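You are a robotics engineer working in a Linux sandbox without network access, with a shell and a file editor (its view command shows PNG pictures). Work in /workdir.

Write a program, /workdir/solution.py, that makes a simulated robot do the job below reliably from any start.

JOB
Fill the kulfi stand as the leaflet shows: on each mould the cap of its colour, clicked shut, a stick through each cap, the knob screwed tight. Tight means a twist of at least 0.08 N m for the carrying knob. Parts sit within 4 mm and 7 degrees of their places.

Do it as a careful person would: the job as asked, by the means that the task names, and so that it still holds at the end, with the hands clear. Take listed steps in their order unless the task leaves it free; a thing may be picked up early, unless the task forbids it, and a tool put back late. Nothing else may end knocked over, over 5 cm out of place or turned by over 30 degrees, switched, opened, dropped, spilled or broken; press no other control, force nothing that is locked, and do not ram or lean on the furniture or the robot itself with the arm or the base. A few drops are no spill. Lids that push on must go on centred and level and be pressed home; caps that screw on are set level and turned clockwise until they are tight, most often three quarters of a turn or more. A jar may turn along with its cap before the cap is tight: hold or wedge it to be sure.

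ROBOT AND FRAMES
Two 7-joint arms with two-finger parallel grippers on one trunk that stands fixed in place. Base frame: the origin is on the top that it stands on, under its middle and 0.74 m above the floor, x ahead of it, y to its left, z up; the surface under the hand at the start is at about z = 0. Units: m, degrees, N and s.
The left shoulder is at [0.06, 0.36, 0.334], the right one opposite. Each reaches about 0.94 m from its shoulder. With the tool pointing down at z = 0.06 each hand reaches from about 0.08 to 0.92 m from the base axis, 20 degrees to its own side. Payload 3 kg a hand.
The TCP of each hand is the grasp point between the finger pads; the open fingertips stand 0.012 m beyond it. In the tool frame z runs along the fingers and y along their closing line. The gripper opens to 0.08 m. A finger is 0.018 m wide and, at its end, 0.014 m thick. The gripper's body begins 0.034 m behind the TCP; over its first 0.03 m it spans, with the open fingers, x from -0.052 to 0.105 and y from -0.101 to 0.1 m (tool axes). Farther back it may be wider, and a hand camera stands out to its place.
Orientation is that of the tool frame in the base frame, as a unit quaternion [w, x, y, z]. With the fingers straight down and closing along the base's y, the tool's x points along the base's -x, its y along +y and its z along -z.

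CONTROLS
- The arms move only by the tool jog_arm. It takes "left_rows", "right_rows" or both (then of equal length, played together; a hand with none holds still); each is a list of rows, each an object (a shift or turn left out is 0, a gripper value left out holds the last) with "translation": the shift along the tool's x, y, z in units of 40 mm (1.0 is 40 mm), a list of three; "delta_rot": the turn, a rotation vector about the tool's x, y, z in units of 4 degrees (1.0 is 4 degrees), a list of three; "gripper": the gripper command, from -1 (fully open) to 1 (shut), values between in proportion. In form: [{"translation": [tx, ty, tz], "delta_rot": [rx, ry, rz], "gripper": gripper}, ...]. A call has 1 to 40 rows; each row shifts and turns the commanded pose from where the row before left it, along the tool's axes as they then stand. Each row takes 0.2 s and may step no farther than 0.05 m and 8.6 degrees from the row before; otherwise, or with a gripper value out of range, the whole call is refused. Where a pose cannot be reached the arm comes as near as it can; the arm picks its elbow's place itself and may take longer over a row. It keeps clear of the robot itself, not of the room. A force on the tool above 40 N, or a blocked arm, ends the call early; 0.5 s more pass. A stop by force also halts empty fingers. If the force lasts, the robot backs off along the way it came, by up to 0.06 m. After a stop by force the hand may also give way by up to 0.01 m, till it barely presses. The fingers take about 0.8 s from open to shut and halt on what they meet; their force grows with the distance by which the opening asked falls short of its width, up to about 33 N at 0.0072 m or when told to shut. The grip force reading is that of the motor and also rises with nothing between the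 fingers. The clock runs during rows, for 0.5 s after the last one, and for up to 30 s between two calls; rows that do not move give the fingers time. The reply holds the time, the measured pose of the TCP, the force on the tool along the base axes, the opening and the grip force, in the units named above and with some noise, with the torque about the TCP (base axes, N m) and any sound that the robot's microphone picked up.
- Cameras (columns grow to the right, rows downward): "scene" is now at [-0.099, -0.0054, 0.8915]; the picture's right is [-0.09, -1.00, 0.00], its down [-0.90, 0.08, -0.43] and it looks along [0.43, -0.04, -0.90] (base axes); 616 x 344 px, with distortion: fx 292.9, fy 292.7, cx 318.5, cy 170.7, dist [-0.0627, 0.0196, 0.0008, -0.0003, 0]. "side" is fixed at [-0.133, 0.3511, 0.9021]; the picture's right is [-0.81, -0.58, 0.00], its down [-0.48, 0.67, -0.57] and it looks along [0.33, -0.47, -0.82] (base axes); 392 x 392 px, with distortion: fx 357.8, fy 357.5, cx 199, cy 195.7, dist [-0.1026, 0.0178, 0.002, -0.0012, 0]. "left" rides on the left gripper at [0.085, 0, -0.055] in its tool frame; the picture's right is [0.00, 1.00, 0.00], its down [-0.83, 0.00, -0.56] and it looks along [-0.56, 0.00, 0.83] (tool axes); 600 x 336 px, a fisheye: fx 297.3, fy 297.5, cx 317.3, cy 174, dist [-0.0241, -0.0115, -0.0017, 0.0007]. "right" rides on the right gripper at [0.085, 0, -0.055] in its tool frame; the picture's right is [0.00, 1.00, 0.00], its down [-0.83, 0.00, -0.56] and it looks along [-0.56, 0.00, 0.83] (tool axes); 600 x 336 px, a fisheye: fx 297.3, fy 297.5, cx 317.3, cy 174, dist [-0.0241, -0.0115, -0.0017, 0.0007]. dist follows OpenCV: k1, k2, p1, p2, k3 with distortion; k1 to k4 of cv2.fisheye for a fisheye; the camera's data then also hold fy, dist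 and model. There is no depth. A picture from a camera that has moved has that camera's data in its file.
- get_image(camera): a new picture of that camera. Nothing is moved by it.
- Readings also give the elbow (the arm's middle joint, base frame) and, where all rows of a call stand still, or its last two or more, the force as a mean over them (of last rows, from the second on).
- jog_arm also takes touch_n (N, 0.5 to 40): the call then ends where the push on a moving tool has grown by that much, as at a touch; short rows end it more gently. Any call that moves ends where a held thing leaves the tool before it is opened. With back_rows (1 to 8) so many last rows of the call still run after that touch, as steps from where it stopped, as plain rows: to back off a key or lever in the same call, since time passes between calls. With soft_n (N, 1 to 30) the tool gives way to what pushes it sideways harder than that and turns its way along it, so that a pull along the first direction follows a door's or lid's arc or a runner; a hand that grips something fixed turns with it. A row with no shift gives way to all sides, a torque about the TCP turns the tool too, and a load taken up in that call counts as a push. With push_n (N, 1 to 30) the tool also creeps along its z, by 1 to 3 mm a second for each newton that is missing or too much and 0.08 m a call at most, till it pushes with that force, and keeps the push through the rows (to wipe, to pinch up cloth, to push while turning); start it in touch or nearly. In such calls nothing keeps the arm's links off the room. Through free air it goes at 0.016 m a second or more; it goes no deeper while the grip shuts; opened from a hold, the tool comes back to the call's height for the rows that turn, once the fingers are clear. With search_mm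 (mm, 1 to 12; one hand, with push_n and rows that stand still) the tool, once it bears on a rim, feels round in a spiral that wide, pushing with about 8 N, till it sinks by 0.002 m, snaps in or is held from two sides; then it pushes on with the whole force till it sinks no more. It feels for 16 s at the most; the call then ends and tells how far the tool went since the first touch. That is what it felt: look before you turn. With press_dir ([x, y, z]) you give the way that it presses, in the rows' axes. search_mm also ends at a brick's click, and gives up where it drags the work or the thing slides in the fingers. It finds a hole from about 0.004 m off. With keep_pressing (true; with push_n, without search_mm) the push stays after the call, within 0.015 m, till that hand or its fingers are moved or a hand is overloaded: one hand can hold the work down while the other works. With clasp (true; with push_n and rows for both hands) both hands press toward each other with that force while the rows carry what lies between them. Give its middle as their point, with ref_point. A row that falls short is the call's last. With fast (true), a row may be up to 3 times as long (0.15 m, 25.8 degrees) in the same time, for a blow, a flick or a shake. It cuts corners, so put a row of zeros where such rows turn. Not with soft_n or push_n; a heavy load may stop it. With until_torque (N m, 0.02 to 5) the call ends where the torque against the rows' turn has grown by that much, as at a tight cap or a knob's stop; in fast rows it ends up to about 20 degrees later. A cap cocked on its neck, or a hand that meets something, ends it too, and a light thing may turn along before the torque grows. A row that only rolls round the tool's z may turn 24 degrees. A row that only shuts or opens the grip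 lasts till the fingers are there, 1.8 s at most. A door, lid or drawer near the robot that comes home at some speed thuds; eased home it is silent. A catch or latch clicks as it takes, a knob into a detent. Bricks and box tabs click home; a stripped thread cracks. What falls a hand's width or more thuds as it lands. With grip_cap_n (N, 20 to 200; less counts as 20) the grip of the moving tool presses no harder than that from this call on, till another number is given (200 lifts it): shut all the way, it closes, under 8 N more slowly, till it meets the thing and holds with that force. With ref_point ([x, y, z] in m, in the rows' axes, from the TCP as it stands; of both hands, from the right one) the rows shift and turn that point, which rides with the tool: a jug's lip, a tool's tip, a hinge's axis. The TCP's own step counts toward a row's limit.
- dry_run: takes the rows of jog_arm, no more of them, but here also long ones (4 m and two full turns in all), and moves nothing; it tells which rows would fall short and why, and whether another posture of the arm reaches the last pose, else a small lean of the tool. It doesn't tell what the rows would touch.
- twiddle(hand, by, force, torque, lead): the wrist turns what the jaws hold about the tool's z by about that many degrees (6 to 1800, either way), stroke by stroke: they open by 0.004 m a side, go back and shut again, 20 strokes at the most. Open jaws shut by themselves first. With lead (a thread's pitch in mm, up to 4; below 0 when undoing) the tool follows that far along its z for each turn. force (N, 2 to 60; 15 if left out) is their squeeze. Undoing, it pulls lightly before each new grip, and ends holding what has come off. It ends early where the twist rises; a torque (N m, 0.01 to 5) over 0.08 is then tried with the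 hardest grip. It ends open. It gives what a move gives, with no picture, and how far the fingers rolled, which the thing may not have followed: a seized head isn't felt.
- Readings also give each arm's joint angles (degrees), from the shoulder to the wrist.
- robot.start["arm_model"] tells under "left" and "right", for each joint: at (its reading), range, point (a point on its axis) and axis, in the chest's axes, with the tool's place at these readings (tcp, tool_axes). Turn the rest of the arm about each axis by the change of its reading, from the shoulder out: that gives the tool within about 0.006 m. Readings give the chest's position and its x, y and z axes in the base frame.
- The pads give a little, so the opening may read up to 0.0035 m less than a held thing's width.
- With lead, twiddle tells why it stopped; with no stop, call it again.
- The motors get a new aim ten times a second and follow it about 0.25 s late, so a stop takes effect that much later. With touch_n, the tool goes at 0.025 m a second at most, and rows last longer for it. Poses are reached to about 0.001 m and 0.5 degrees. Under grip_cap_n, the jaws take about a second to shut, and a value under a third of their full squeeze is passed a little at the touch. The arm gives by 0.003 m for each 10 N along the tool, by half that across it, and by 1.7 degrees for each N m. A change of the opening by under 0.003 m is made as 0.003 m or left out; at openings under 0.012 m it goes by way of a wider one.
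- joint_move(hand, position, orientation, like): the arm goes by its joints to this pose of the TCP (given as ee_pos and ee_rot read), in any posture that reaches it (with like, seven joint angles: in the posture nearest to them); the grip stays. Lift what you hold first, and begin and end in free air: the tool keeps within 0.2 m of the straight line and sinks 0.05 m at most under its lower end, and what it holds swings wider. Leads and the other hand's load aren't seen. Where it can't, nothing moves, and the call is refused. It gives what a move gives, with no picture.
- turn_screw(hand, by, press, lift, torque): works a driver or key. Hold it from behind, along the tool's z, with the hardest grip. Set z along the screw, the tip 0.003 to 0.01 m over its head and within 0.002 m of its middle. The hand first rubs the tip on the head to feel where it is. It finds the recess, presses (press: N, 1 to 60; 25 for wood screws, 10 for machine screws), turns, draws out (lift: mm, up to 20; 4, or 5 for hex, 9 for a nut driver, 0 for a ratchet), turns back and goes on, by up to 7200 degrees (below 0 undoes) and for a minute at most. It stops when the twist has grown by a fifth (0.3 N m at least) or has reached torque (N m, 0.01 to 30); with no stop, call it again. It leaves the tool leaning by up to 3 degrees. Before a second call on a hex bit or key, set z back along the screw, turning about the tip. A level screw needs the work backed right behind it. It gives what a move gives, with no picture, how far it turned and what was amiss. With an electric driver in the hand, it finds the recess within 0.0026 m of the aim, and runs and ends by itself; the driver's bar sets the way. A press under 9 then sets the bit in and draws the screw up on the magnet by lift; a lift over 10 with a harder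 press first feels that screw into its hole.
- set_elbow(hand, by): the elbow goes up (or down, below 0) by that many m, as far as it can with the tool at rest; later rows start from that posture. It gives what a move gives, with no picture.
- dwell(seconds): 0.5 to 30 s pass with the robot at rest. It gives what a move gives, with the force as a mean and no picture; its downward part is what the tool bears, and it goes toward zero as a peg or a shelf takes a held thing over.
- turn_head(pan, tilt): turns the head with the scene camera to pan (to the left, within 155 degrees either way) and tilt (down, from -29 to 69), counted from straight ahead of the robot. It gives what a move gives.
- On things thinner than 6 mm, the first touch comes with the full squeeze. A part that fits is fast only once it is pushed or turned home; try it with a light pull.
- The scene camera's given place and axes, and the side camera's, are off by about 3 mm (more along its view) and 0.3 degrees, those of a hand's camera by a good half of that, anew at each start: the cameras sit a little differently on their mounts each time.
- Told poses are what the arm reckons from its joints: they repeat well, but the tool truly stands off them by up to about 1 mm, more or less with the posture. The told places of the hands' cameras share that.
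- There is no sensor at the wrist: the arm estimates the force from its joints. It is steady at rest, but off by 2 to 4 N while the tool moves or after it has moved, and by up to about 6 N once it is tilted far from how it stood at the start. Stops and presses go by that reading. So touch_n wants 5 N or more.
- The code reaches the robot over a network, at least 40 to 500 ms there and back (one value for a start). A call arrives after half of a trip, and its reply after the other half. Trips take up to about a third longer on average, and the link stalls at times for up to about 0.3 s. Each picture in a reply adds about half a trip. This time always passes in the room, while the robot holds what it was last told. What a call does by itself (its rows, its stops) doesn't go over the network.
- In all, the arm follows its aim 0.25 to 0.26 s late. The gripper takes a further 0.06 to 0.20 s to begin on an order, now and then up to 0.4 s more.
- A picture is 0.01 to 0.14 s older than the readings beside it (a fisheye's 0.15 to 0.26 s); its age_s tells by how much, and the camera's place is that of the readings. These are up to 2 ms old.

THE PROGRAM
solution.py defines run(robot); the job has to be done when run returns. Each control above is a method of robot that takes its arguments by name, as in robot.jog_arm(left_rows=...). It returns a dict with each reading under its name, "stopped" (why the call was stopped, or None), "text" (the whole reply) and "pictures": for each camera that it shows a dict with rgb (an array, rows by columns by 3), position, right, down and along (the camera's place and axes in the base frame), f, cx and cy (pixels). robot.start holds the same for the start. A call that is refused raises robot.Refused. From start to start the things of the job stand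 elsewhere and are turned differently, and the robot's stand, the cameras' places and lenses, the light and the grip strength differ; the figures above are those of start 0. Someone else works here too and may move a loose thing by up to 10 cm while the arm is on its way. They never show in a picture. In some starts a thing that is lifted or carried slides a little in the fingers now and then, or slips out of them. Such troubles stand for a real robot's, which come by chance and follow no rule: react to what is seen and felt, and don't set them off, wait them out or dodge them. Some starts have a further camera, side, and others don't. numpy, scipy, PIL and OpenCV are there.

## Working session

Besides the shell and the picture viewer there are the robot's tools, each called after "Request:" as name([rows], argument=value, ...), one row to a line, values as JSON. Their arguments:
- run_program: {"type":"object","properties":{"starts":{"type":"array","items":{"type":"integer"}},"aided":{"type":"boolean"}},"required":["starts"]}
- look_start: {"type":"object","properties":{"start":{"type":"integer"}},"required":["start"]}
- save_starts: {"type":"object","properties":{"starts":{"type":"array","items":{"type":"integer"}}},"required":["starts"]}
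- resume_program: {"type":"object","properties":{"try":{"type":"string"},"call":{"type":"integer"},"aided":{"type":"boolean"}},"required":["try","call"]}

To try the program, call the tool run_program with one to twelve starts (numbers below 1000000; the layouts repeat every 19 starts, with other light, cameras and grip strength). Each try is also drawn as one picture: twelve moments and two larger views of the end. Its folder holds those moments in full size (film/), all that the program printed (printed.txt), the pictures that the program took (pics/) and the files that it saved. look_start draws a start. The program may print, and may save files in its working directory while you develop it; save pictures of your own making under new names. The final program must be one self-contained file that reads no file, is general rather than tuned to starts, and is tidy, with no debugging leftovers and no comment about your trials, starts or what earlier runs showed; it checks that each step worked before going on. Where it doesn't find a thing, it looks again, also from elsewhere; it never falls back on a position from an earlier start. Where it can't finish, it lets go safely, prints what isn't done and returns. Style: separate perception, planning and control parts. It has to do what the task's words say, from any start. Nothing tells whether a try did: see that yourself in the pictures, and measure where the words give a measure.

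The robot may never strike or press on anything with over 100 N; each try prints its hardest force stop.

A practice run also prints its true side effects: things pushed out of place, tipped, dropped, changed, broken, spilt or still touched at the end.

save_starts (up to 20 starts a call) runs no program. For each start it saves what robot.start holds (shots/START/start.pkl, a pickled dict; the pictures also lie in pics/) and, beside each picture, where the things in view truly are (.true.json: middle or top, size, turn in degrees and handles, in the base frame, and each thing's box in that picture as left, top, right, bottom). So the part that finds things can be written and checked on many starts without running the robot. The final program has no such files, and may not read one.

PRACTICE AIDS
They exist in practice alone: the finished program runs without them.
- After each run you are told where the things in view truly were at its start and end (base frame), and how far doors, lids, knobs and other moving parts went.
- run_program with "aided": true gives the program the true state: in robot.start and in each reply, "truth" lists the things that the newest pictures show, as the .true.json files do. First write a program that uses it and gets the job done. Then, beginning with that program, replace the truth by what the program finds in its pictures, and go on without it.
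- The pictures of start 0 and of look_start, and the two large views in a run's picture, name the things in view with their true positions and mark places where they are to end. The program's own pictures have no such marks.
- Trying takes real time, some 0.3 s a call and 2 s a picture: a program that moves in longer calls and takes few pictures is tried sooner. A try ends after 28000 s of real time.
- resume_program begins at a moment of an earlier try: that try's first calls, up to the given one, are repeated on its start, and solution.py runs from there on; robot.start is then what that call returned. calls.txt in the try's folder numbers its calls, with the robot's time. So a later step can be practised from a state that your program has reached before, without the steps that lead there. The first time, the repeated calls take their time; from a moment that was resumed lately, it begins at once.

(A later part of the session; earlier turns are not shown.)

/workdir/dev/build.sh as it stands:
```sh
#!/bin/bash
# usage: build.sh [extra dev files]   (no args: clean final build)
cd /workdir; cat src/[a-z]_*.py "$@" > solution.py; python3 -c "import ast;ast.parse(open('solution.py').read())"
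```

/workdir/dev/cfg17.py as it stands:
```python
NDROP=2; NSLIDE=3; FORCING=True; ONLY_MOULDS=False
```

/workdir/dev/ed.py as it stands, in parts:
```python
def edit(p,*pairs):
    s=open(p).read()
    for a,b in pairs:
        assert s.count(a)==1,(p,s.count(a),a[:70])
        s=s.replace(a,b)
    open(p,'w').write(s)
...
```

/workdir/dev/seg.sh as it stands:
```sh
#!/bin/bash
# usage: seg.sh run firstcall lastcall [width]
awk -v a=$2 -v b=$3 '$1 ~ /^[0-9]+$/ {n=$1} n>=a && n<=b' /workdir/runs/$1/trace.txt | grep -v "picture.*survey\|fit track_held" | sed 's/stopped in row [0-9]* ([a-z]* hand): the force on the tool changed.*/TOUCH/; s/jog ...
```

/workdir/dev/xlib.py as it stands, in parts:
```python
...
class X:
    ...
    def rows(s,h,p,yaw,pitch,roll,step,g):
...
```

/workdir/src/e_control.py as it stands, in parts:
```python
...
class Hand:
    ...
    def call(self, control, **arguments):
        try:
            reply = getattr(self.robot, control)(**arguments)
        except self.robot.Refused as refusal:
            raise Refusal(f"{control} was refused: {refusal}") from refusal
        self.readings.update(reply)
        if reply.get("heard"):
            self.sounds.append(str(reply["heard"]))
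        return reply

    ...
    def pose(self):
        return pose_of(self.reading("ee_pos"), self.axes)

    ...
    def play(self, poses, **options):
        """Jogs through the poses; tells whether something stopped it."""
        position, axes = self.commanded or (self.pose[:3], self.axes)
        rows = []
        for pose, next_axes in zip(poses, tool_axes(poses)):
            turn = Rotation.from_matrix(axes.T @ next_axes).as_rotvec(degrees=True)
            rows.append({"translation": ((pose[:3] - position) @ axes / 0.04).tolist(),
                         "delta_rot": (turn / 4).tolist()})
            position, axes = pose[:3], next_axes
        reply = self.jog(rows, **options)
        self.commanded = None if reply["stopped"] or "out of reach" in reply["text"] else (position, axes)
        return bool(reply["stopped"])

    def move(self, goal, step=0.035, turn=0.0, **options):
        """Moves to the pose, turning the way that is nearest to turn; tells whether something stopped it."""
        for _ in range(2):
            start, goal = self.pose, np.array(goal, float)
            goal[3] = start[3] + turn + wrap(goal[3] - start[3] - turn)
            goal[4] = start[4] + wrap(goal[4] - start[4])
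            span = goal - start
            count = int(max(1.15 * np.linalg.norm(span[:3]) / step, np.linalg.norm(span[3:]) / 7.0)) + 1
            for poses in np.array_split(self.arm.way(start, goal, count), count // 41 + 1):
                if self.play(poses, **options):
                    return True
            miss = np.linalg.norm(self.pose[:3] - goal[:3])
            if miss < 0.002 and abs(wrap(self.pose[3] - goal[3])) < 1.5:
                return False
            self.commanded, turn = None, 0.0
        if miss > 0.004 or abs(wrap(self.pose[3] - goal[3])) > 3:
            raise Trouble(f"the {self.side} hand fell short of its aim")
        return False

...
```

```bash
cd /workdir; cat dev/ed.py; python3 - <<'EOF'
import sys; sys.path.insert(0,'dev')
from ed import *
edit('src/e_control.py',
('''            rows.append({"translation": ((pose[:3] - position) @ axes / 0.04).tolist(),
                         "delta_rot": (turn / 4).tolist()})
''','''            shares = int(np.linalg.norm(turn) / 8.4) + 1  # a hand that was stopped aslant has more than a row's turn to make
            turning = {"delta_rot": (turn / shares / 4).tolist()}
            rows += [{"translation": ((pose[:3] - position) @ axes / 0.04).tolist(), **turning}] + (shares - 1) * [turning]
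'''),
('count // 41 + 1','count // 31 + 1'),
('''        except self.robot.Refused as refusal:
''','''        except self.robot.Refused as refusal:
            self.commanded = None
'''))
EOF
awk 'length>124{print FILENAME": "FNR": "length}' src/*.py; dev/seg.sh 045_start141 262 305 170
```

```text
def edit(p,*pairs):
    s=open(p).read()
    for a,b in pairs:
        assert s.count(a)==1,(p,s.count(a),a[:70])
        s=s.replace(a,b)
    open(p,'w').write(s)
def between(p,a,b,new):
    s=open(p).read(); i=s.index(a); j=s.index(b,i) if b else len(s)
    open(p,'w').write(s[:i]+new+s[j:])
src/e_control.py: 72: 125
264 t485.0 l j3 [ 0.3382 -0.0554 0.3096] [-4.4 -0.2] F[-0.5 -1.1 -0.7] w0.0639 q[42,-7,14,130,2,57,50] 
265 t490.9 l joi [ 0.453 -0.1022 0.3096] [144.7 0. ] F[-1. -0.7 0. ] w0.0639 q[46,11,4,108,-1,61,-165] 3.7 
266 t492.1 l j3 [ 0.4526 -0.1026 0.2199] [144.8 0. ] F[-0.3 -0.3 0.7] w0.0639 q[46,17,4,113,-2,50,-164] 
267 t492.8 l j1 [ 0.4525 -0.1025 0.2199] [144.8 0. ] F[-0.1 -0.1 0.5] w0.0639 q[46,17,4,113,-2,50,-164] 
 picture 52 pink-mould check_home<finds_at_home
 fit track_stand n15 r10 support 0.41 foot [ 0.4041 -0.0604 0. ] moved [0.1 0.6 0. ] turn [0. 0. 0.2]
 fit locate n1 r6 support 0.20 foot [ 0.454 -0.1039 0.012 ] moved [ 1.2 -2.1 0. ] turn [0. 0. 0.]
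 fit locate n1 r6 support 0.19 foot [ 0.4545 -0.1042 0.014 ] moved [ 1.7 -2.3 0. ] turn [0. 0. 0.]
!! FORCE lay=1 hold=(0.016, 0.006)
270 t496.8 l j3 [ 0.4529 -0.1025 0.31 ] [144.8 0.2] F[-0.2 0.3 -1.2] w0.0639 q[44,11,5,108,-1,61,-165] 
271 t499.6 l joi [0.4554 0.2827 0.3753] [-131.9 0. ] F[ 0.1 -0.6 0.6] w0.0639 q[30,-26,-16,137,-9,72,-113] 0.5 
272 t501.6 l joi [0.2698 0.4109 0.2877] [-66. -9.4] F[-0.5 0.9 -0.1] w0.0639 q[17,-63,-38,166,-18,84,-60] 0.6 
273 t503.9 l joi [0.2097 0.7928 0.386 ] [18.3 -8. ] F[-0.3 -0.3 -0.1] w0.0639 q[-1,-24,-70,118,1,85,-46] 0.7 
274 t506.4 r joi [ 0.4767 -0.5798 0.4128] [42.9 -4.4] F[-0.5 1.2 -0.6] w0.0639 q[20,-17,-46,118,-4,81,-65] 0.2 
275 t507.8 r joi [ 0.6023 -0.1863 0.4021] [109.4 2.7] F[-1.8 0. -0.4] w0.0639 q[41,2,-23,105,-2,74,-91] 0.5 
276 t509.3 r joi [0.3722 0.2242 0.3093] [178.1 -0.2] F[ 1. 0.9 -1.5] w0.0639 q[62,21,0,93,0,66,-116] 0.7 
277 t510.7 r j4 [0.346 0.2381 0.2205] [178.1 -0.1] F[0. 0.7 0. ] w0.0639 q[63,26,2,99,-1,55,-113] 
278 t512.3 r j1 [0.3451 0.2386 0.2203] [178.1 -0.2] F[ 3.3 -0.1 0.4] w0.0639 q[63,26,2,99,-1,55,-113] 
279 t513.1 r j1 [0.3452 0.2386 0.2204] [178.1 -0.2] F[ 3.3 -0.1 0.4] w0.0639 q[63,26,2,99,-1,55,-113] 
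 picture 53 pink-mould sight<grasp
 fit track_part n1 r20 support 0.51 foot [0.3593 0.2373 0.0091] moved [ 1.8 0.4 -4.4] turn [ 0.2 2.1 -1.2]
282 t521.2 r j6 ouch_n=7.0 [0.3438 0.2383 0.064 ] [177. -0.2] F[1.1 0.2 2.3] w0.0639 q[63,41,2,100,-2,39,-112] 
 picture 54 pink-mould sight<grasp
 fit track_part n1 r10 support 0.39 foot [0.3603 0.2366 0.0105] moved [-1.1 0.6 1.4] turn [ 0.1 -4.3 -0.5]
285 t524.7 r j2 ouch_n=7.0 [0.3452 0.2375 0.0238] [176.6 -0.2] F[-0.5 1. 1.2] w0.0639 q[64,46,0,99,0,36,-112] 
286 t525.9 r j1 [0.3451 0.2376 0.0237] [176.6 -0.2] F[-0.6 1.1 1.3] w0.0299 q[64,46,0,99,0,36,-112] 
287 t528.2 r j8 [0.3453 0.2372 0.2635] [176.6 -0.1] F[-1.6 0. -2.9] w0.0299 q[63,23,2,97,-1,60,-112] 
288 t530.5 r j4 [0.412 0.166 0.2634] [179.7 2.2] F[ 0.4 1.1 -0.2] w0.0299 q[56,18,0,106,-2,56,-122] 
 picture 55 pink-mould look_at_held<look_at_held
 truth: rose mould [0.32, 0.239, 0.021] -> [0.387, 0.166, 0.261] tilt 85 yaw -90.0
 held mould by [-0.6 -0. -1.6] turn 0.0 foot in tool [14.6 -0.2 11.5]
291 t539.9 r j7 ouch_n=7.0 [0.4125 0.1655 0.0775] [179.7 2.1] F[1.2 0.2 0.8] w0.0299 q[58,35,-2,109,-2,35,-122] 
292 t542.9 r j2 ouch_n=7.0 [0.4128 0.1651 0.0351] [179.7 2.1] F[ 0.2 -0.3 0. ] w0.0299 q[58,40,-1,108,-2,31,-121] 
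293 t545.2 r j8 ouch_n=7.0 [0.4138 0.1652 0.0238] [179.8 1.9] F[0. 0.3 1.3] w0.0299 q[57,42,-1,107,-2,30,-121] ["TOUCH
294 t546.4 r j1 [0.4126 0.1652 0.024 ] [179.8 1.9] F[0.7 1. 1.1] w0.0639 q[57,42,-1,107,-2,30,-121] 
295 t548.3 r j7 [0.4131 0.1645 0.2202] [179.7 2.2] F[-0.1 0.4 -0.9] w0.0639 q[57,20,0,108,-2,50,-122] 
!! FORCE result True
296 t559.5 r j3 [0.4131 0.1637 0.3098] [179.7 2.2] F[-1.2 -0.4 -0.7] w0.0639 q[56,15,1,103,-2,61,-122] 
297 t560.3 r joi [0.3893 0.1651 0.3103] [179.7 -0. ] F[ 1.1 -0.5 0.1] w0.0639 q[56,13,2,104,0,62,-122] 1.5 
298 t561.5 r j3 [0.3894 0.1656 0.2205] [179.7 -0. ] F[1.1 0.7 1.4] w0.0639 q[55,19,3,110,-1,51,-121] 
299 t562.2 r j1 [0.3896 0.165 0.2201] [179.7 0. ] F[0.5 0.9 0.8] w0.0639 q[55,19,3,110,-1,51,-121] 
300 t563.0 r j1 [0.3896 0.165 0.2201] [179.7 0. ] F[0.5 0.9 0.7] w0.0639 q[55,19,3,110,-1,51,-121] 
 picture 56 pink-mould sight<grasp
 truth: rose mould [0.387, 0.166, 0.261] -> [0.388, 0.175, 0.021] tilt 83 yaw -89.0
 fit track_part n1 r20 support 0.26 foot [0.4316 0.1674 0.0151] moved [-2.7 -2.1 2.3] turn [ 0.2 -1.2 -1.5]
303 t571.3 r j6 ouch_n=7.0 [0.392 0.1684 0.0617] [178.7 -0.1] F[ 0.7 -0.7 1. ] w0.0639 q[56,36,2,110,-2,34,-120] 
 picture 57 pink-mould sight<grasp
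 fit track_part n1 r10 support 0.16 foot [0.4318 0.1692 0.0154] moved [-0.2 -1.9 0.2] turn [-0.3 -0.2 1.6]
!! the pink mould is not where it was
```

```bash
cd /workdir; python3 - <<'EOF'
import sys; sys.path.insert(0,'dev')
from ed import *
edit('src/e_control.py',
('''  # a hand that was stopped aslant has more than a row's turn to make
''','''  # a hand that was stopped aslant may have far to turn
'''),
('''            rows += [{"translation": ((pose[:3] - position) @ axes / 0.04).tolist(), **turning}] + (shares - 1) * [turning]
''','''            rows.append({"translation": ((pose[:3] - position) @ axes / 0.04).tolist(), **turning})
            rows += (shares - 1) * [turning]
'''))
EOF
awk 'length>124{print FILENAME": "FNR": "length}' src/*.py
echo "NDROP=5; NSLIDE=0; FORCING=False; ONLY_MOULDS=True" > dev/cfg17.py
dev/build.sh dev/harness.py dev/cfg17.py dev/e17.py
```

```text
(no output)
```

Request:
run_program(starts=[131,132,136,137,138,142,143,144,145,146], aided=true)

```text
start 131: the program ran to its end; ended at 1076 s after 505 calls; force stops 0; side effects: none; picture: runs/046_start131/film.png
truly, at the start (base frame, m): kulfi stand middle [0.352, 0.0, 0.074], turned -110.0 degrees; mango mould middle [0.3, 0.218, 0.048], turned -89.0 degrees; bamboo stick middle [0.437, -0.202, 0.074], turned -88.0 degrees; pista mould middle [0.437, 0.381, 0.048], turned -89.0 degrees; bamboo stick middle [0.439, -0.252, 0.074], turned -88.0 degrees; rose mould middle [0.373, 0.29, 0.048], turned -89.0 degrees; bamboo stick middle [0.441, -0.302, 0.074], turned -88.0 degrees; malai mould middle [0.401, 0.184, 0.048], turned -39.0 degrees; bamboo stick middle [0.443, -0.351, 0.074], turned -88.0 degrees; jamun mould middle [0.247, 0.351, 0.048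], turned 179.0 degrees; bamboo stick middle [0.445, -0.401, 0.074], turned -88.0 degrees; yellow mould cap middle [0.34, -0.286, 0.016], turned -88.0 degrees; green mould cap middle [0.251, -0.294, 0.016], turned -88.0 degrees; pink mould cap middle [0.342, -0.2, 0.016], turned -88.0 degrees; white mould cap middle [0.252, -0.209, 0.016], turned -88.0 degrees; purple mould cap middle [0.259, -0.379, 0.016], turned -88.0 degrees
truly, at the end (base frame, m): kulfi stand middle [0.352, 0.0, 0.074], turned -110.0 degrees; mango mould middle [0.292, 0.023, 0.056], turned -5.0 degrees; bamboo stick middle [0.437, -0.202, 0.074], turned -88.0 degrees; pista mould middle [0.312, -0.05, 0.056], turned -73.0 degrees; bamboo stick middle [0.439, -0.252, 0.074], turned -88.0 degrees; rose mould middle [0.388, -0.053, 0.056], turned -42.0 degrees; bamboo stick middle [0.441, -0.302, 0.074], turned -88.0 degrees; malai mould middle [0.414, 0.019, 0.056], turned -43.0 degrees; bamboo stick middle [0.443, -0.351, 0.074], turned -88.0 degrees; jamun mould middle [0.355, 0.065, 0.056], turned -111.0 degrees; bamboo stick middle [0.445, -0.401, 0.074], turned -88.0 degrees; yellow mould cap middle [0.34, -0.286, 0.016], turned -88.0 degrees; green mould cap middle [0.251, -0.294, 0.016], turned -88.0 degrees; pink mould cap middle [0.342, -0.2, 0.016], turned -88.0 degrees; white mould cap middle [0.252, -0.209, 0.016], turned -88.0 degrees; purple mould cap middle [0.259, -0.379, 0.016], turned -88.0 degrees
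yellow mould: the mould is not between the fingers; looking again
green mould: the mould is not between the fingers; looking again
pink mould: the mould is not between the fingers; looking again
white mould: the mould is not between the fingers; looking again
purple mould: the mould is not between the fingers; looking again
pink mould: the mould is not to be seen; looking again

start 132: the program ran to its end; ended at 1639 s after 690 calls; force stops 0; side effects: ku rose was dropped, not set down; ku malai was dropped, not set down; ku mango was dropped, not set down; ku pista was dropped, not set down; ku jamun was dropped, not set down; picture: runs/046_start132/film.png
truly, at the start (base frame, m): kulfi stand middle [0.403, -0.086, 0.074], turned -122.0 degrees; mango mould middle [0.303, 0.115, 0.048], turned -90.0 degrees; bamboo stick middle [0.438, -0.305, 0.074], turned -93.0 degrees; pista mould middle [0.443, 0.275, 0.048], turned -90.0 degrees; bamboo stick middle [0.436, -0.355, 0.074], turned -93.0 degrees; rose mould middle [0.378, 0.185, 0.048], turned -90.0 degrees; bamboo stick middle [0.433, -0.405, 0.074], turned -93.0 degrees; malai mould middle [0.463, 0.105, 0.048], turned -90.0 degrees; bamboo stick middle [0.43, -0.455, 0.074], turned -93.0 degrees; jamun mould middle [0.118, 0.176, 0.044], turned -17.0 degrees; bamboo stick middle [0.428, -0.504, 0.074], turned -93.0 degrees; yellow mould cap middle [0.334, -0.379, 0.016], turned -93.0 degrees; green mould cap middle [0.244, -0.379, 0.016], turned -93.0 degrees; pink mould cap middle [0.344, -0.295, 0.016], turned -93.0 degrees; white mould cap middle [0.254, -0.295, 0.016], turned -93.0 degrees; purple mould cap middle [0.245, -0.464, 0.016], turned -93.0 degrees
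truly, at the end (base frame, m): kulfi stand middle [0.403, -0.086, 0.074], turned -122.0 degrees; mango mould middle [0.348, -0.052, 0.056], turned 154.0 degrees; bamboo stick middle [0.438, -0.305, 0.074], turned -93.0 degrees; pista mould middle [0.467, -0.081, 0.056], turned 18.0 degrees; bamboo stick middle [0.436, -0.355, 0.074], turned -93.0 degrees; rose mould middle [0.426, -0.146, 0.058], turned -83.0 degrees; bamboo stick middle [0.433, -0.405, 0.074], turned -93.0 degrees; malai mould middle [0.353, -0.127, 0.056], turned -95.0 degrees; bamboo stick middle [0.43, -0.455, 0.074], turned -93.0 degrees; jamun mould middle [-0.004, 0.063, 0.017], turned 86.0 degrees; bamboo stick middle [0.428, -0.504, 0.074], turned -93.0 degrees; yellow mould cap middle [0.334, -0.379, 0.016], turned -93.0 degrees; green mould cap middle [0.244, -0.379, 0.016], turned -93.0 degrees; pink mould cap middle [0.344, -0.295, 0.016], turned -93.0 degrees; white mould cap middle [0.254, -0.295, 0.016], turned -93.0 degrees; purple mould cap middle [0.245, -0.464, 0.016], turned -93.0 degrees
yellow mould: the mould is not between the fingers; looking again
green mould: the mould is not between the fingers; looking again
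pink mould: the mould is not between the fingers; looking again
white mould: the mould is not between the fingers; looking again
purple mould: the mould is not between the fingers; looking again
pink mould: the mould is not to be seen; looking again
white mould: the mould is not to be seen; looking again
purple mould: the mould is not to be seen; looking again
pink mould: there is no way to take the pink mould; looking again
white mould: the white mould is not where it was; looking again
purple mould: the mould is not to be seen; looking again
purple mould: the mould is not to be seen; looking again
purple mould: the mould is not to be seen; looking again
purple mould: the mould is not to be seen; looking again
Not done: purple mould (the mould is not to be seen)

start 136: the program ran to its end; ended at 1316 s after 560 calls; force stops 0; side effects: ku mango was dropped, not set down; ku pista was dropped, not set down; ku rose was dropped, not set down; ku malai was dropped, not set down; picture: runs/046_start136/film.png
truly, at the start (base frame, m): kulfi stand middle [0.401, -0.057, 0.074], turned -78.0 degrees; mango mould middle [0.288, 0.137, 0.048], turned -87.0 degrees; bamboo stick middle [0.459, -0.258, 0.074], turned -88.0 degrees; pista mould middle [0.419, 0.304, 0.048], turned -87.0 degrees; bamboo stick middle [0.461, -0.308, 0.074], turned -88.0 degrees; rose mould middle [0.359, 0.211, 0.048], turned -87.0 degrees; bamboo stick middle [0.462, -0.358, 0.074], turned -88.0 degrees; malai mould middle [0.425, 0.135, 0.048], turned -46.0 degrees; bamboo stick middle [0.463, -0.408, 0.074], turned -88.0 degrees; jamun mould middle [0.289, 0.252, 0.048], turned -43.0 degrees; bamboo stick middle [0.465, -0.458, 0.074], turned -88.0 degrees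; yellow mould cap middle [0.361, -0.341, 0.016], turned -88.0 degrees; green mould cap middle [0.272, -0.349, 0.016], turned -88.0 degrees; pink mould cap middle [0.364, -0.256, 0.016], turned -88.0 degrees; white mould cap middle [0.274, -0.264, 0.016], turned -88.0 degrees; purple mould cap middle [0.279, -0.434, 0.016], turned -88.0 degrees
truly, at the end (base frame, m): kulfi stand middle [0.401, -0.057, 0.074], turned -78.0 degrees; mango mould middle [0.338, -0.071, 0.056], turned -90.0 degrees; bamboo stick middle [0.459, -0.258, 0.074], turned -88.0 degrees; pista mould middle [0.394, -0.121, 0.056], turned -141.0 degrees; bamboo stick middle [0.461, -0.308, 0.074], turned -88.0 degrees; rose mould middle [0.46, -0.083, 0.056], turned 48.0 degrees; bamboo stick middle [0.462, -0.358, 0.074], turned -88.0 degrees; malai mould middle [0.415, 0.044, 0.034], turned -19.0 degrees; bamboo stick middle [0.463, -0.408, 0.074], turned -88.0 degrees; jamun mould middle [0.37, -0.002, 0.056], turned -118.0 degrees; bamboo stick middle [0.465, -0.458, 0.074], turned -88.0 degrees; yellow mould cap middle [0.361, -0.341, 0.016], turned -88.0 degrees; green mould cap middle [0.272, -0.349, 0.016], turned -88.0 degrees; pink mould cap middle [0.364, -0.256, 0.016], turned -88.0 degrees; white mould cap middle [0.274, -0.264, 0.016], turned -88.0 degrees; purple mould cap middle [0.279, -0.434, 0.016], turned -88.0 degrees
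yellow mould: the mould is not between the fingers; looking again
green mould: the mould is not between the fingers; looking again
pink mould: the mould is not between the fingers; looking again
white mould: the mould is not between the fingers; looking again
purple mould: the mould is not between the fingers; looking again
green mould: there is no way to take the green mould; looking again
white mould: the mould is not to be seen; looking again
white mould: there is no way to take the white mould; looking again
white mould: the mould is not to be seen; looking again
white mould: the mould is not to be seen; looking again
white mould: the mould is not to be seen; looking again
Not done: white mould (the mould is not to be seen)

start 137: the program ran to its end; ended at 1644 s after 679 calls; force stops 0; side effects: ku rose was dropped, not set down; ku jamun was dropped, not set down; ku pista was dropped, not set down; ku mango was dropped, not set down; ku malai was dropped, not set down; picture: runs/046_start137/film.png
truly, at the start (base frame, m): kulfi stand middle [0.422, 0.033, 0.074], turned -87.0 degrees; mango mould middle [0.287, 0.214, 0.048], turned -91.0 degrees; bamboo stick middle [0.454, -0.173, 0.074], turned -88.0 degrees; pista mould middle [0.43, 0.371, 0.048], turned -91.0 degrees; bamboo stick middle [0.456, -0.223, 0.074], turned -88.0 degrees; rose mould middle [0.363, 0.283, 0.048], turned -91.0 degrees; bamboo stick middle [0.458, -0.273, 0.074], turned -88.0 degrees; malai mould middle [0.471, 0.219, 0.048], turned -145.0 degrees; bamboo stick middle [0.46, -0.323, 0.074], turned -88.0 degrees; jamun mould middle [0.241, 0.395, 0.048], turned 15.0 degrees; bamboo stick middle [0.462, -0.373, 0.074], turned -88.0 degrees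; yellow mould cap middle [0.357, -0.257, 0.016], turned -88.0 degrees; green mould cap middle [0.268, -0.266, 0.016], turned -88.0 degrees; pink mould cap middle [0.359, -0.172, 0.016], turned -88.0 degrees; white mould cap middle [0.269, -0.181, 0.016], turned -88.0 degrees; purple mould cap middle [0.276, -0.351, 0.016], turned -88.0 degrees
truly, at the end (base frame, m): kulfi stand middle [0.421, 0.03, 0.074], turned -85.0 degrees; mango mould middle [0.357, 0.024, 0.056], turned 53.0 degrees; bamboo stick middle [0.454, -0.173, 0.074], turned -88.0 degrees; pista mould middle [0.407, -0.033, 0.056], turned 32.0 degrees; bamboo stick middle [0.456, -0.223, 0.074], turned -88.0 degrees; rose mould middle [0.477, -0.004, 0.056], turned -4.0 degrees; bamboo stick middle [0.458, -0.273, 0.074], turned -88.0 degrees; malai mould middle [0.47, 0.072, 0.056], turned 109.0 degrees; bamboo stick middle [0.46, -0.323, 0.074], turned -88.0 degrees; jamun mould middle [0.396, 0.089, 0.056], turned -26.0 degrees; bamboo stick middle [0.462, -0.373, 0.074], turned -88.0 degrees; yellow mould cap middle [0.357, -0.257, 0.016], turned -88.0 degrees; green mould cap middle [0.268, -0.266, 0.016], turned -88.0 degrees; pink mould cap middle [0.359, -0.172, 0.016], turned -88.0 degrees; white mould cap middle [0.269, -0.181, 0.016], turned -88.0 degrees; purple mould cap middle [0.276, -0.351, 0.016], turned -88.0 degrees
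yellow mould: jog_arm was refused: row 1 steps farther than a row can; nothing moved; looking again
green mould: the mould is not between the fingers; looking again
pink mould: the mould is not between the fingers; looking again
white mould: the mould is not between the fingers; looking again
purple mould: the mould is not between the fingers; looking again
yellow mould: the left hand was stopped: stopped in row 9 (left hand): the held thing left the tool; the commanded pose is now the measured one; looking again
green mould: there is no way to take the green mould; looking again
purple mould: there is no way to take the purple mould; looking again

start 138: the program ran to its end; ended at 1014 s after 500 calls; force stops 0; side effects: none; picture: runs/046_start138/film.png
truly, at the start (base frame, m): kulfi stand middle [0.423, 0.021, 0.074], turned 101.0 degrees; mango mould middle [0.299, 0.209, 0.048], turned -87.0 degrees; bamboo stick middle [0.437, -0.196, 0.074], turned -90.0 degrees; pista mould middle [0.432, 0.375, 0.048], turned -87.0 degrees; bamboo stick middle [0.436, -0.246, 0.074], turned -90.0 degrees; rose mould middle [0.371, 0.282, 0.048], turned -87.0 degrees; bamboo stick middle [0.436, -0.296, 0.074], turned -90.0 degrees; malai mould middle [0.476, 0.178, 0.048], turned -129.0 degrees; bamboo stick middle [0.436, -0.346, 0.074], turned -90.0 degrees; jamun mould middle [0.258, 0.427, 0.048], turned -124.0 degrees; bamboo stick middle [0.436, -0.396, 0.074], turned -90.0 degrees; yellow mould cap middle [0.336, -0.276, 0.016], turned -90.0 degrees; green mould cap middle [0.246, -0.281, 0.016], turned -90.0 degrees; pink mould cap middle [0.342, -0.191, 0.016], turned -90.0 degrees; white mould cap middle [0.252, -0.196, 0.016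], turned -90.0 degrees; purple mould cap middle [0.251, -0.366, 0.016], turned -90.0 degrees
truly, at the end (base frame, m): kulfi stand middle [0.423, 0.021, 0.074], turned 101.0 degrees; mango mould middle [0.364, 0.048, 0.056], turned -69.0 degrees; bamboo stick middle [0.437, -0.196, 0.074], turned -90.0 degrees; pista mould middle [0.378, -0.026, 0.056], turned -136.0 degrees; bamboo stick middle [0.436, -0.246, 0.074], turned -90.0 degrees; rose mould middle [0.455, -0.036, 0.056], turned -91.0 degrees; bamboo stick middle [0.436, -0.296, 0.074], turned -90.0 degrees; malai mould middle [0.486, 0.034, 0.056], turned -65.0 degrees; bamboo stick middle [0.436, -0.346, 0.074], turned -90.0 degrees; jamun mould middle [0.431, 0.085, 0.056], turned -52.0 degrees; bamboo stick middle [0.436, -0.396, 0.074], turned -90.0 degrees; yellow mould cap middle [0.336, -0.276, 0.016], turned -90.0 degrees; green mould cap middle [0.246, -0.281, 0.016], turned -90.0 degrees; pink mould cap middle [0.342, -0.191, 0.016], turned -90.0 degrees; white mould cap middle [0.252, -0.196, 0.016], turned -90.0 degrees; purple mould cap middle [0.251, -0.366, 0.016], turned -90.0 degrees
yellow mould: the mould is not between the fingers; looking again
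green mould: the mould is not between the fingers; looking again
pink mould: the mould is not between the fingers; looking again
white mould: the mould is not between the fingers; looking again
purple mould: the mould is not between the fingers; looking again

start 142: the program ran to its end; ended at 812 s after 446 calls; force stops 0; side effects: none; picture: runs/046_start142/film.png
truly, at the start (base frame, m): kulfi stand middle [0.421, 0.008, 0.074], turned -83.0 degrees; mango mould middle [0.296, 0.194, 0.048], turned -87.0 degrees; bamboo stick middle [0.414, -0.183, 0.074], turned -83.0 degrees; pista mould middle [0.428, 0.361, 0.048], turned -87.0 degrees; bamboo stick middle [0.419, -0.232, 0.074], turned -83.0 degrees; rose mould middle [0.367, 0.267, 0.048], turned -87.0 degrees; bamboo stick middle [0.425, -0.282, 0.074], turned -83.0 degrees; malai mould middle [0.461, 0.167, 0.048], turned 63.0 degrees; bamboo stick middle [0.431, -0.332, 0.074], turned -83.0 degrees; jamun mould middle [0.241, 0.344, 0.048], turned 160.0 degrees; bamboo stick middle [0.436, -0.381, 0.074], turned -83.0 degrees; yellow mould cap middle [0.323, -0.273, 0.016], turned -83.0 degrees; green mould cap middle [0.235, -0.289, 0.016], turned -83.0 degrees; pink mould cap middle [0.319, -0.188, 0.016], turned -83.0 degrees; white mould cap middle [0.23, -0.204, 0.016], turned -83.0 degrees; purple mould cap middle [0.249, -0.373, 0.016], turned -83.0 degrees
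truly, at the end (base frame, m): kulfi stand middle [0.421, 0.008, 0.074], turned -83.0 degrees; mango mould middle [0.357, -0.001, 0.056], turned -110.0 degrees; bamboo stick middle [0.414, -0.183, 0.074], turned -83.0 degrees; pista mould middle [0.409, -0.056, 0.056], turned 131.0 degrees; bamboo stick middle [0.419, -0.232, 0.074], turned -83.0 degrees; rose mould middle [0.477, -0.023, 0.056], turned -86.0 degrees; bamboo stick middle [0.425, -0.282, 0.074], turned -83.0 degrees; malai mould middle [0.468, 0.052, 0.056], turned -174.0 degrees; bamboo stick middle [0.431, -0.332, 0.074], turned -83.0 degrees; jamun mould middle [0.393, 0.066, 0.056], turned 117.0 degrees; bamboo stick middle [0.436, -0.381, 0.074], turned -83.0 degrees; yellow mould cap middle [0.323, -0.273, 0.016], turned -83.0 degrees; green mould cap middle [0.235, -0.289, 0.016], turned -83.0 degrees; pink mould cap middle [0.319, -0.188, 0.016], turned -83.0 degrees; white mould cap middle [0.23, -0.204, 0.016], turned -83.0 degrees; purple mould cap middle [0.249, -0.373, 0.016], turned -83.0 degrees
yellow mould: the mould is not between the fingers; looking again
green mould: the mould is not between the fingers; looking again
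pink mould: the mould is not between the fingers; looking again
white mould: the mould is not between the fingers; looking again
purple mould: jog_arm was refused: row 1 steps farther than a row can; nothing moved; looking again

start 143: the program ran to its end; ended at 1663 s after 667 calls; force stops 0; side effects: ku rose was dropped, not set down; ku pista was dropped, not set down; ku malai was dropped, not set down; ku mango was dropped, not set down; picture: runs/046_start143/film.png
truly, at the start (base frame, m): kulfi stand middle [0.34, 0.108, 0.074], turned -16.0 degrees; mango mould middle [0.253, 0.315, 0.048], turned -90.0 degrees; bamboo stick middle [0.405, -0.086, 0.074], turned -89.0 degrees; pista mould middle [0.393, 0.475, 0.048], turned -90.0 degrees; bamboo stick middle [0.406, -0.136, 0.074], turned -89.0 degrees; rose mould middle [0.328, 0.385, 0.048], turned -90.0 degrees; bamboo stick middle [0.407, -0.186, 0.074], turned -89.0 degrees; malai mould middle [0.451, 0.319, 0.048], turned -77.0 degrees; bamboo stick middle [0.408, -0.236, 0.074], turned -89.0 degrees; jamun mould middle [0.271, 0.413, 0.048], turned 95.0 degrees; bamboo stick middle [0.409, -0.286, 0.074], turned -89.0 degrees; yellow mould cap middle [0.306, -0.168, 0.016], turned -89.0 degrees; green mould cap middle [0.217, -0.175, 0.016], turned -89.0 degrees; pink mould cap middle [0.31, -0.083, 0.016], turned -89.0 degrees; white mould cap middle [0.22, -0.09, 0.016], turned -89.0 degrees; purple mould cap middle [0.223, -0.259, 0.016], turned -89.0 degrees
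truly, at the end (base frame, m): kulfi stand middle [0.34, 0.108, 0.074], turned -16.0 degrees; mango mould middle [0.222, 0.184, 0.017], turned -25.0 degrees; bamboo stick middle [0.405, -0.086, 0.074], turned -89.0 degrees; pista mould middle [0.321, 0.046, 0.056], turned 99.0 degrees; bamboo stick middle [0.406, -0.136, 0.074], turned -89.0 degrees; rose mould middle [0.415, 0.219, 0.017], turned 53.0 degrees; bamboo stick middle [0.407, -0.186, 0.074], turned -89.0 degrees; malai mould middle [0.39, 0.148, 0.056], turned -74.0 degrees; bamboo stick middle [0.408, -0.236, 0.074], turned -89.0 degrees; jamun mould middle [0.318, 0.17, 0.056], turned -160.0 degrees; bamboo stick middle [0.409, -0.286, 0.074], turned -89.0 degrees; yellow mould cap middle [0.306, -0.168, 0.016], turned -89.0 degrees; green mould cap middle [0.217, -0.175, 0.016], turned -89.0 degrees; pink mould cap middle [0.31, -0.083, 0.016], turned -89.0 degrees; white mould cap middle [0.22, -0.09, 0.016], turned -89.0 degrees; purple mould cap middle [0.223, -0.259, 0.016], turned -89.0 degrees
yellow mould: the mould is not between the fingers; looking again
green mould: the mould is not between the fingers; looking again
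pink mould: the mould is not between the fingers; looking again
white mould: the mould is not between the fingers; looking again
purple mould: the right hand was stopped: stopped in row 4 (right hand): the held thing left the tool; the commanded pose is now the measured one; looking again
yellow mould: there is no way to take the yellow mould; looking again
pink mould: there is no way to take the pink mould; looking again
yellow mould: there is no way to take the yellow mould; looking again
pink mould: there is no way to take the pink mould; looking again
yellow mould: there is no way to take the yellow mould; looking again
pink mould: there is no way to take the pink mould; looking again
yellow mould: there is no way to take the yellow mould; looking again
pink mould: there is no way to take the pink mould; looking again
yellow mould: there is no way to take the yellow mould; looking again
pink mould: there is no way to take the pink mould; looking again
Not done: yellow mould (there is no way to take the yellow mould)
Not done: pink mould (there is no way to take the pink mould)

start 144: the program ran to its end; ended at 1000 s after 470 calls; force stops 0; side effects: none; picture: runs/046_start144/film.png
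truly, at the start (base frame, m): kulfi stand middle [0.392, 0.026, 0.074], turned 103.0 degrees; mango mould middle [0.303, 0.215, 0.048], turned -90.0 degrees; bamboo stick middle [0.427, -0.18, 0.074], turned -87.0 degrees; pista mould middle [0.443, 0.375, 0.048], turned -90.0 degrees; bamboo stick middle [0.429, -0.23, 0.074], turned -87.0 degrees; rose mould middle [0.378, 0.285, 0.048], turned -90.0 degrees; bamboo stick middle [0.432, -0.28, 0.074], turned -87.0 degrees; malai mould middle [0.447, 0.222, 0.048], turned 71.0 degrees; bamboo stick middle [0.435, -0.33, 0.074], turned -87.0 degrees; jamun mould middle [0.246, 0.353, 0.048], turned -174.0 degrees; bamboo stick middle [0.438, -0.38, 0.074], turned -87.0 degrees; yellow mould cap middle [0.331, -0.266, 0.016], turned -87.0 degrees; green mould cap middle [0.242, -0.276, 0.016], turned -87.0 degrees; pink mould cap middle [0.332, -0.18, 0.016], turned -87.0 degrees; white mould cap middle [0.242, -0.19, 0.016], turned -87.0 degrees; purple mould cap middle [0.251, -0.36, 0.016], turned -87.0 degrees
truly, at the end (base frame, m): kulfi stand middle [0.392, 0.026, 0.074], turned 103.0 degrees; mango mould middle [0.333, 0.052, 0.056], turned -114.0 degrees; bamboo stick middle [0.427, -0.18, 0.074], turned -87.0 degrees; pista mould middle [0.35, -0.022, 0.056], turned -81.0 degrees; bamboo stick middle [0.429, -0.23, 0.074], turned -87.0 degrees; rose mould middle [0.425, -0.029, 0.056], turned 43.0 degrees; bamboo stick middle [0.432, -0.28, 0.074], turned -87.0 degrees; malai mould middle [0.455, 0.04, 0.056], turned 106.0 degrees; bamboo stick middle [0.435, -0.33, 0.074], turned -87.0 degrees; jamun mould middle [0.398, 0.09, 0.056], turned -120.0 degrees; bamboo stick middle [0.438, -0.38, 0.074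], turned -87.0 degrees; yellow mould cap middle [0.331, -0.266, 0.016], turned -87.0 degrees; green mould cap middle [0.242, -0.276, 0.016], turned -87.0 degrees; pink mould cap middle [0.332, -0.18, 0.016], turned -87.0 degrees; white mould cap middle [0.242, -0.19, 0.016], turned -87.0 degrees; purple mould cap middle [0.251, -0.36, 0.016], turned -87.0 degrees
yellow mould: the mould is not between the fingers; looking again
green mould: the left hand was stopped: stopped in row 3 (left hand): the held thing left the tool; the commanded pose is now the measured one; looking again
pink mould: the mould is not between the fingers; looking again
purple mould: the mould is not between the fingers; looking again
yellow mould: the right hand was stopped: stopped in row 4 (right hand): the held thing left the tool; the commanded pose is now the measured one; looking again

start 145: the program ran to its end; ended at 1023 s after 517 calls; force stops 0; side effects: none; picture: runs/046_start145/film.png
truly, at the start (base frame, m): kulfi stand middle [0.34, 0.064, 0.074], turned -70.0 degrees; mango mould middle [0.303, 0.265, 0.048], turned -90.0 degrees; bamboo stick middle [0.423, -0.142, 0.074], turned -91.0 degrees; pista mould middle [0.443, 0.425, 0.048], turned -90.0 degrees; bamboo stick middle [0.422, -0.192, 0.074], turned -91.0 degrees; rose mould middle [0.378, 0.335, 0.048], turned -90.0 degrees; bamboo stick middle [0.422, -0.242, 0.074], turned -91.0 degrees; malai mould middle [0.463, 0.255, 0.048], turned -90.0 degrees; bamboo stick middle [0.421, -0.292, 0.074], turned -91.0 degrees; jamun mould middle [0.321, 0.473, 0.048], turned -13.0 degrees; bamboo stick middle [0.421, -0.342, 0.074], turned -91.0 degrees; yellow mould cap middle [0.322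, -0.221, 0.016], turned -91.0 degrees; green mould cap middle [0.232, -0.225, 0.016], turned -91.0 degrees; pink mould cap middle [0.328, -0.136, 0.016], turned -91.0 degrees; white mould cap middle [0.238, -0.14, 0.016], turned -91.0 degrees; purple mould cap middle [0.236, -0.31, 0.016], turned -91.0 degrees
truly, at the end (base frame, m): kulfi stand middle [0.34, 0.064, 0.074], turned -70.0 degrees; mango mould middle [0.279, 0.043, 0.056], turned 35.0 degrees; bamboo stick middle [0.423, -0.142, 0.074], turned -91.0 degrees; pista mould middle [0.343, 0.0, 0.056], turned 141.0 degrees; bamboo stick middle [0.422, -0.192, 0.074], turned -91.0 degrees; rose mould middle [0.403, 0.047, 0.056], turned -111.0 degrees; bamboo stick middle [0.422, -0.242, 0.074], turned -91.0 degrees; malai mould middle [0.377, 0.118, 0.056], turned -89.0 degrees; bamboo stick middle [0.421, -0.292, 0.074], turned -91.0 degrees; jamun mould middle [0.301, 0.115, 0.056], turned -123.0 degrees; bamboo stick middle [0.421, -0.342, 0.074], turned -91.0 degrees; yellow mould cap middle [0.322, -0.221, 0.016], turned -91.0 degrees; green mould cap middle [0.232, -0.225, 0.016], turned -91.0 degrees; pink mould cap middle [0.328, -0.136, 0.016], turned -91.0 degrees; white mould cap middle [0.238, -0.14, 0.016], turned -91.0 degrees; purple mould cap middle [0.236, -0.31, 0.016], turned -91.0 degrees
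yellow mould: the mould is not between the fingers; looking again
green mould: the mould is not between the fingers; looking again
pink mould: the mould is not between the fingers; looking again
white mould: the mould is not between the fingers; looking again
purple mould: the mould is not between the fingers; looking again
yellow mould: the mould is not to be seen; looking again
yellow mould: the mould is not to be seen; looking again

start 146: the program ran to its end; ended at 1455 s after 687 calls; force stops 0; side effects: none; picture: runs/046_start146/film.png
truly, at the start (base frame, m): kulfi stand middle [0.405, 0.063, 0.074], turned 72.0 degrees; mango mould middle [0.293, 0.273, 0.048], turned -87.0 degrees; bamboo stick middle [0.46, -0.137, 0.074], turned -89.0 degrees; pista mould middle [0.425, 0.44, 0.048], turned -87.0 degrees; bamboo stick middle [0.461, -0.187, 0.074], turned -89.0 degrees; rose mould middle [0.364, 0.347, 0.048], turned -87.0 degrees; bamboo stick middle [0.463, -0.237, 0.074], turned -89.0 degrees; malai mould middle [0.413, 0.265, 0.048], turned -131.0 degrees; bamboo stick middle [0.464, -0.287, 0.074], turned -89.0 degrees; jamun mould middle [0.321, 0.409, 0.048], turned 135.0 degrees; bamboo stick middle [0.465, -0.337, 0.074], turned -89.0 degrees; yellow mould cap middle [0.362, -0.22, 0.016], turned -89.0 degrees; green mould cap middle [0.272, -0.227, 0.016], turned -89.0 degrees; pink mould cap middle [0.365, -0.135, 0.016], turned -89.0 degrees; white mould cap middle [0.275, -0.142, 0.016], turned -89.0 degrees; purple mould cap middle [0.279, -0.312, 0.016], turned -89.0 degrees
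truly, at the end (base frame, m): kulfi stand middle [0.405, 0.063, 0.074], turned 72.0 degrees; mango mould middle [0.344, 0.042, 0.056], turned -80.0 degrees; bamboo stick middle [0.46, -0.137, 0.074], turned -89.0 degrees; pista mould middle [0.405, 0.0, 0.056], turned -150.0 degrees; bamboo stick middle [0.461, -0.187, 0.074], turned -89.0 degrees; rose mould middle [0.466, 0.043, 0.056], turned 60.0 degrees; bamboo stick middle [0.463, -0.237, 0.074], turned -89.0 degrees; malai mould middle [0.443, 0.114, 0.056], turned 10.0 degrees; bamboo stick middle [0.464, -0.287, 0.074], turned -89.0 degrees; jamun mould middle [0.367, 0.115, 0.056], turned 52.0 degrees; bamboo stick middle [0.465, -0.337, 0.074], turned -89.0 degrees; yellow mould cap middle [0.362, -0.22, 0.016], turned -89.0 degrees; green mould cap middle [0.272, -0.227, 0.016], turned -89.0 degrees; pink mould cap middle [0.365, -0.135, 0.016], turned -89.0 degrees; white mould cap middle [0.275, -0.142, 0.016], turned -89.0 degrees; purple mould cap middle [0.279, -0.312, 0.016], turned -89.0 degrees
yellow mould: the mould is not between the fingers; looking again
green mould: the mould is not between the fingers; looking again
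pink mould: the mould is not between the fingers; looking again
white mould: the fingers met something beside the white mould; looking again
purple mould: the right hand fell short of its aim; looking again
green mould: the mould is not to be seen; looking again
green mould: the mould is not to be seen; looking again
green mould: there is no way to carry the mould; looking again
```

```bash
cd /workdir; python3 dev/sum.py 046 | grep -v "joint_move was\|thud\|not between" | cut -c1-130; grep -h "survey:\|^== \|truth: [pm][ia][sl]\|DROP" runs/046_start132/trace.txt | sed 's/Stand.*angle=[^ ]* //; s/[a-z]*-cap\[[^]]*\]//g; s/bamboo-stick\[[^]]*\]//g; s/black-knob\[[^]]*\]//; s/  */ /g' | cut -c1-220
```

```text
046_start131 t1075 real 1631 cpu 282 conf {'mould': 0.39} search 
      yellow-mould@229: SLID mould by [-2.6 -2.2 1.9] turn 4.0 
      pink-mould@332: the mould is not to be seen
046_start132 t1638 real 2328 cpu 527 conf {'mould': 0.35} search 
      pink-mould@301: the mould is not to be seen
      white-mould@327: the mould is not to be seen
      purple-mould@356: the mould is not to be seen
      pink-mould@386: there is no way to take the pink mould
      white-mould@428: SLID mould by [-13.5 -3.5 -6.7] turn 5.9 
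      white-mould@440: the white mould is not where it was
      purple-mould@466: the mould is not to be seen
      white-mould@587: SLID mould by [-2.7 0. 2.5] turn 2.2 
      purple-mould@606: the mould is not to be seen
      purple-mould@633: the mould is not to be seen
      purple-mould@660: the mould is not to be seen
   >> Not done: purple mould (the mould is not to be seen)
046_start136 t1315 real 1836 cpu 342 conf {'mould': 0.39} search 
      green-mould@260: SLID mould by [0.4 1.7 0.8] turn 3.1 
      green-mould@292: there is no way to take the green mould
      white-mould@345: the mould is not to be seen
      purple-mould@384: SLID mould by [-3.4 -0.2 2.7] turn 0.0 
      green-mould@440: SLID mould by [-2.9 -0.2 2.4] turn 0.5 
      white-mould@455: there is no way to take the white mould
      white-mould@481: the mould is not to be seen
      white-mould@507: the mould is not to be seen
      white-mould@533: the mould is not to be seen
   >> Not done: white mould (the mould is not to be seen)
046_start137 t1643 real 2337 cpu 496 conf {'mould': 0.38} search ye-mould
      yellow-mould@41: jog_arm was refused: row 1 steps farther than a row can; nothing moved
      yellow-mould@234: the left hand was stopped: stopped in row 9 (left hand): the held thing left the tool; 
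      green-mould@296: SLID mould by [-0.2 -0.4 -0.1] turn 5.8 
      green-mould@303: there is no way to take the green mould
      pink-mould@346: SLID mould by [ 0.3 4.7 -1.3] turn 5.2 
      purple-mould@466: there is no way to take the purple mould
046_start138 t1014 real 1635 cpu 310 conf {'mould': 0.38} search ye-mould
      yellow-mould@256: SLID mould by [ 0.8 -0.4 -0.9] turn 4.0 
046_start142 t812 real 1124 cpu 170 conf {'mould': 0.33} search 
      purple-mould@190: jog_arm was refused: row 1 steps farther than a row can; nothing moved
      green-mould@277: SLID mould by [ 0.4 0. -1.1] turn 5.3 
      white-mould@368: SLID mould by [ 1.2 -0.1 -0.3] turn 5.0 
046_start143 t1663 real 2675 cpu 818 conf {'mould': 0.3} search 
      purple-mould@189: the right hand was stopped: stopped in row 4 (right hand): the held thing left the tool
      yellow-mould@220: there is no way to take the yellow mould
      pink-mould@354: there is no way to take the pink mould
      yellow-mould@452: there is no way to take the yellow mould
      pink-mould@479: there is no way to take the pink mould
      yellow-mould@505: there is no way to take the yellow mould
      pink-mould@531: there is no way to take the pink mould
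      yellow-mould@558: there is no way to take the yellow mould
      pink-mould@587: there is no way to take the pink mould
      yellow-mould@613: there is no way to take the yellow mould
      pink-mould@640: there is no way to take the pink mould
   >> Not done: yellow mould (there is no way to take the yellow mould)
   >> Not done: pink mould (there is no way to take the pink mould)
046_start144 t1000 real 1445 cpu 217 conf {'mould': 0.31} search wh-mould pi-mould
      green-mould@78: the left hand was stopped: stopped in row 3 (left hand): the held thing left the tool; 
      yellow-mould@261: the right hand was stopped: stopped in row 4 (right hand): the held thing left the tool
046_start145 t1022 real 1628 cpu 317 conf {'mould': 0.36} search 
      yellow-mould@212: the mould is not to be seen
      green-mould@257: SLID mould by [-3.4 -0.3 -0.7] turn 1.0 
      yellow-mould@414: the mould is not to be seen
      yellow-mould@456: SLID mould by [-1.9 0.1 0.7] turn 5.9 
046_start146 t1455 real 2228 cpu 457 conf {'mould': 0.35} search 
      white-mould@195: the fingers met something beside the white mould
      purple-mould@246: the right hand fell short of its aim
      green-mould@304: the mould is not to be seen
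      white-mould@407: SLID mould by [-1.6 0. 1.4] turn 4.8 
      green-mould@536: the mould is not to be seen
      green-mould@622: there is no way to carry the mould
 survey: yellow-mould[0.302 0.114] pink-mould[0.376 0.184] white-mould[0.462 0.104] green-mould[0.442 0.274] purple-mould[0.118 0.172] 
== yellow-mould
DROP yellow from [ 0.303 0.115 0.234 -15.174 0.098]
 survey: pink-mould[0.378 0.184] white-mould[0.462 0.104] purple-mould[0.118 0.174] green-mould[0.442 0.274] yellow-mould[0.318 0.113]T76B-2
== green-mould
DROP green from [ 0.402 0.093 0.264 44.773 0.106]
 truth: pista mould [0.443, 0.275, 0.048] -> [0.454, 0.071, 0.026] tilt 76 yaw -131.0
 survey: white-mould[0.462 0.104] pink-mould[0.376 0.186] purple-mould[0.118 0.17 ] yellow-mould[0.309 0.138]T84B11 green-mould[0.492 0.085]T77B-158
== pink-mould
DROP pink from [ 0.384 0.14 0.263 104.793 -0.231]
 survey: white-mould[0.462 0.104] purple-mould[0.118 0.172] yellow-mould[0.299 0.164]T83B27 green-mould[0.492 0.086]T75B-157 pink-mould[0.395 0.118]T76B-98
== white-mould
DROP white from [ 0.462 0.106 0.251 -134.972 0.106]
 truth: malai mould [0.463, 0.105, 0.048] -> [0.462, 0.109, 0.048] tilt 0 yaw -90.0
 survey: purple-mould[0.118 0.174] yellow-mould[0.301 0.16 ]T84B31 green-mould[0.494 0.084]T76B-159 pink-mould[0.395 0.118]T75B-99
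== purple-mould
DROP purple from [ 0.118 0.176 0.224 145.018 -26.141]
 survey: yellow-mould[0.299 0.164]T81B27 green-mould[0.462 0.106] white-mould[0.479 0.138]T99B-91
== yellow-mould
== green-mould
 truth: malai mould [0.462, 0.109, 0.048] -> [0.353, -0.128, 0.229] tilt 0 yaw -95.0
 truth: malai mould [0.353, -0.128, 0.229] -> [0.353, -0.129, 0.113] tilt 0 yaw -95.0
 truth: malai mould [0.353, -0.129, 0.113] -> [0.353, -0.127, 0.056] tilt 0 yaw -95.0
== pink-mould
 survey: pink-mould[0.394 0.118]T75B-98
== white-mould
 survey: pink-mould[0.395 0.118]T76B-98
== purple-mould
 survey: pink-mould[0.393 0.118]T75B-98 white-mould[0.481 0.08 ]T84B-161
== pink-mould
 survey: pink-mould[0.395 0.118]T76B-99 white-mould[0.483 0.081]T86B-160
== white-mould
 truth: pista mould [0.454, 0.073, 0.026] -> [0.398, 0.214, 0.26] tilt 83 yaw -112.0
 truth: pista mould [0.398, 0.214, 0.26] -> [0.385, 0.216, 0.021] tilt 83 yaw -109.0
 survey: pink-mould[0.395 0.117]T75B-99 white-mould[0.412 0.217]T88B-176
== purple-mould
 survey: pink-mould[0.393 0.118]T75B-99 white-mould[0.408 0.214]T88B-178
== pink-mould
== white-mould
 truth: pista mould [0.385, 0.216, 0.021] -> [0.354, 0.008, 0.322] tilt 11 yaw 146.0
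 truth: pista mould [0.354, 0.008, 0.322] -> [0.465, -0.082, 0.227] tilt 2 yaw 18.0
 truth: pista mould [0.465, -0.082, 0.227] -> [0.468, -0.081, 0.113] tilt 0 yaw 18.0
 truth: pista mould [0.468, -0.081, 0.113] -> [0.467, -0.081, 0.056] tilt 0 yaw 18.0
== purple-mould
 survey: 
== purple-mould
 survey: 
== purple-mould
 survey: 
```

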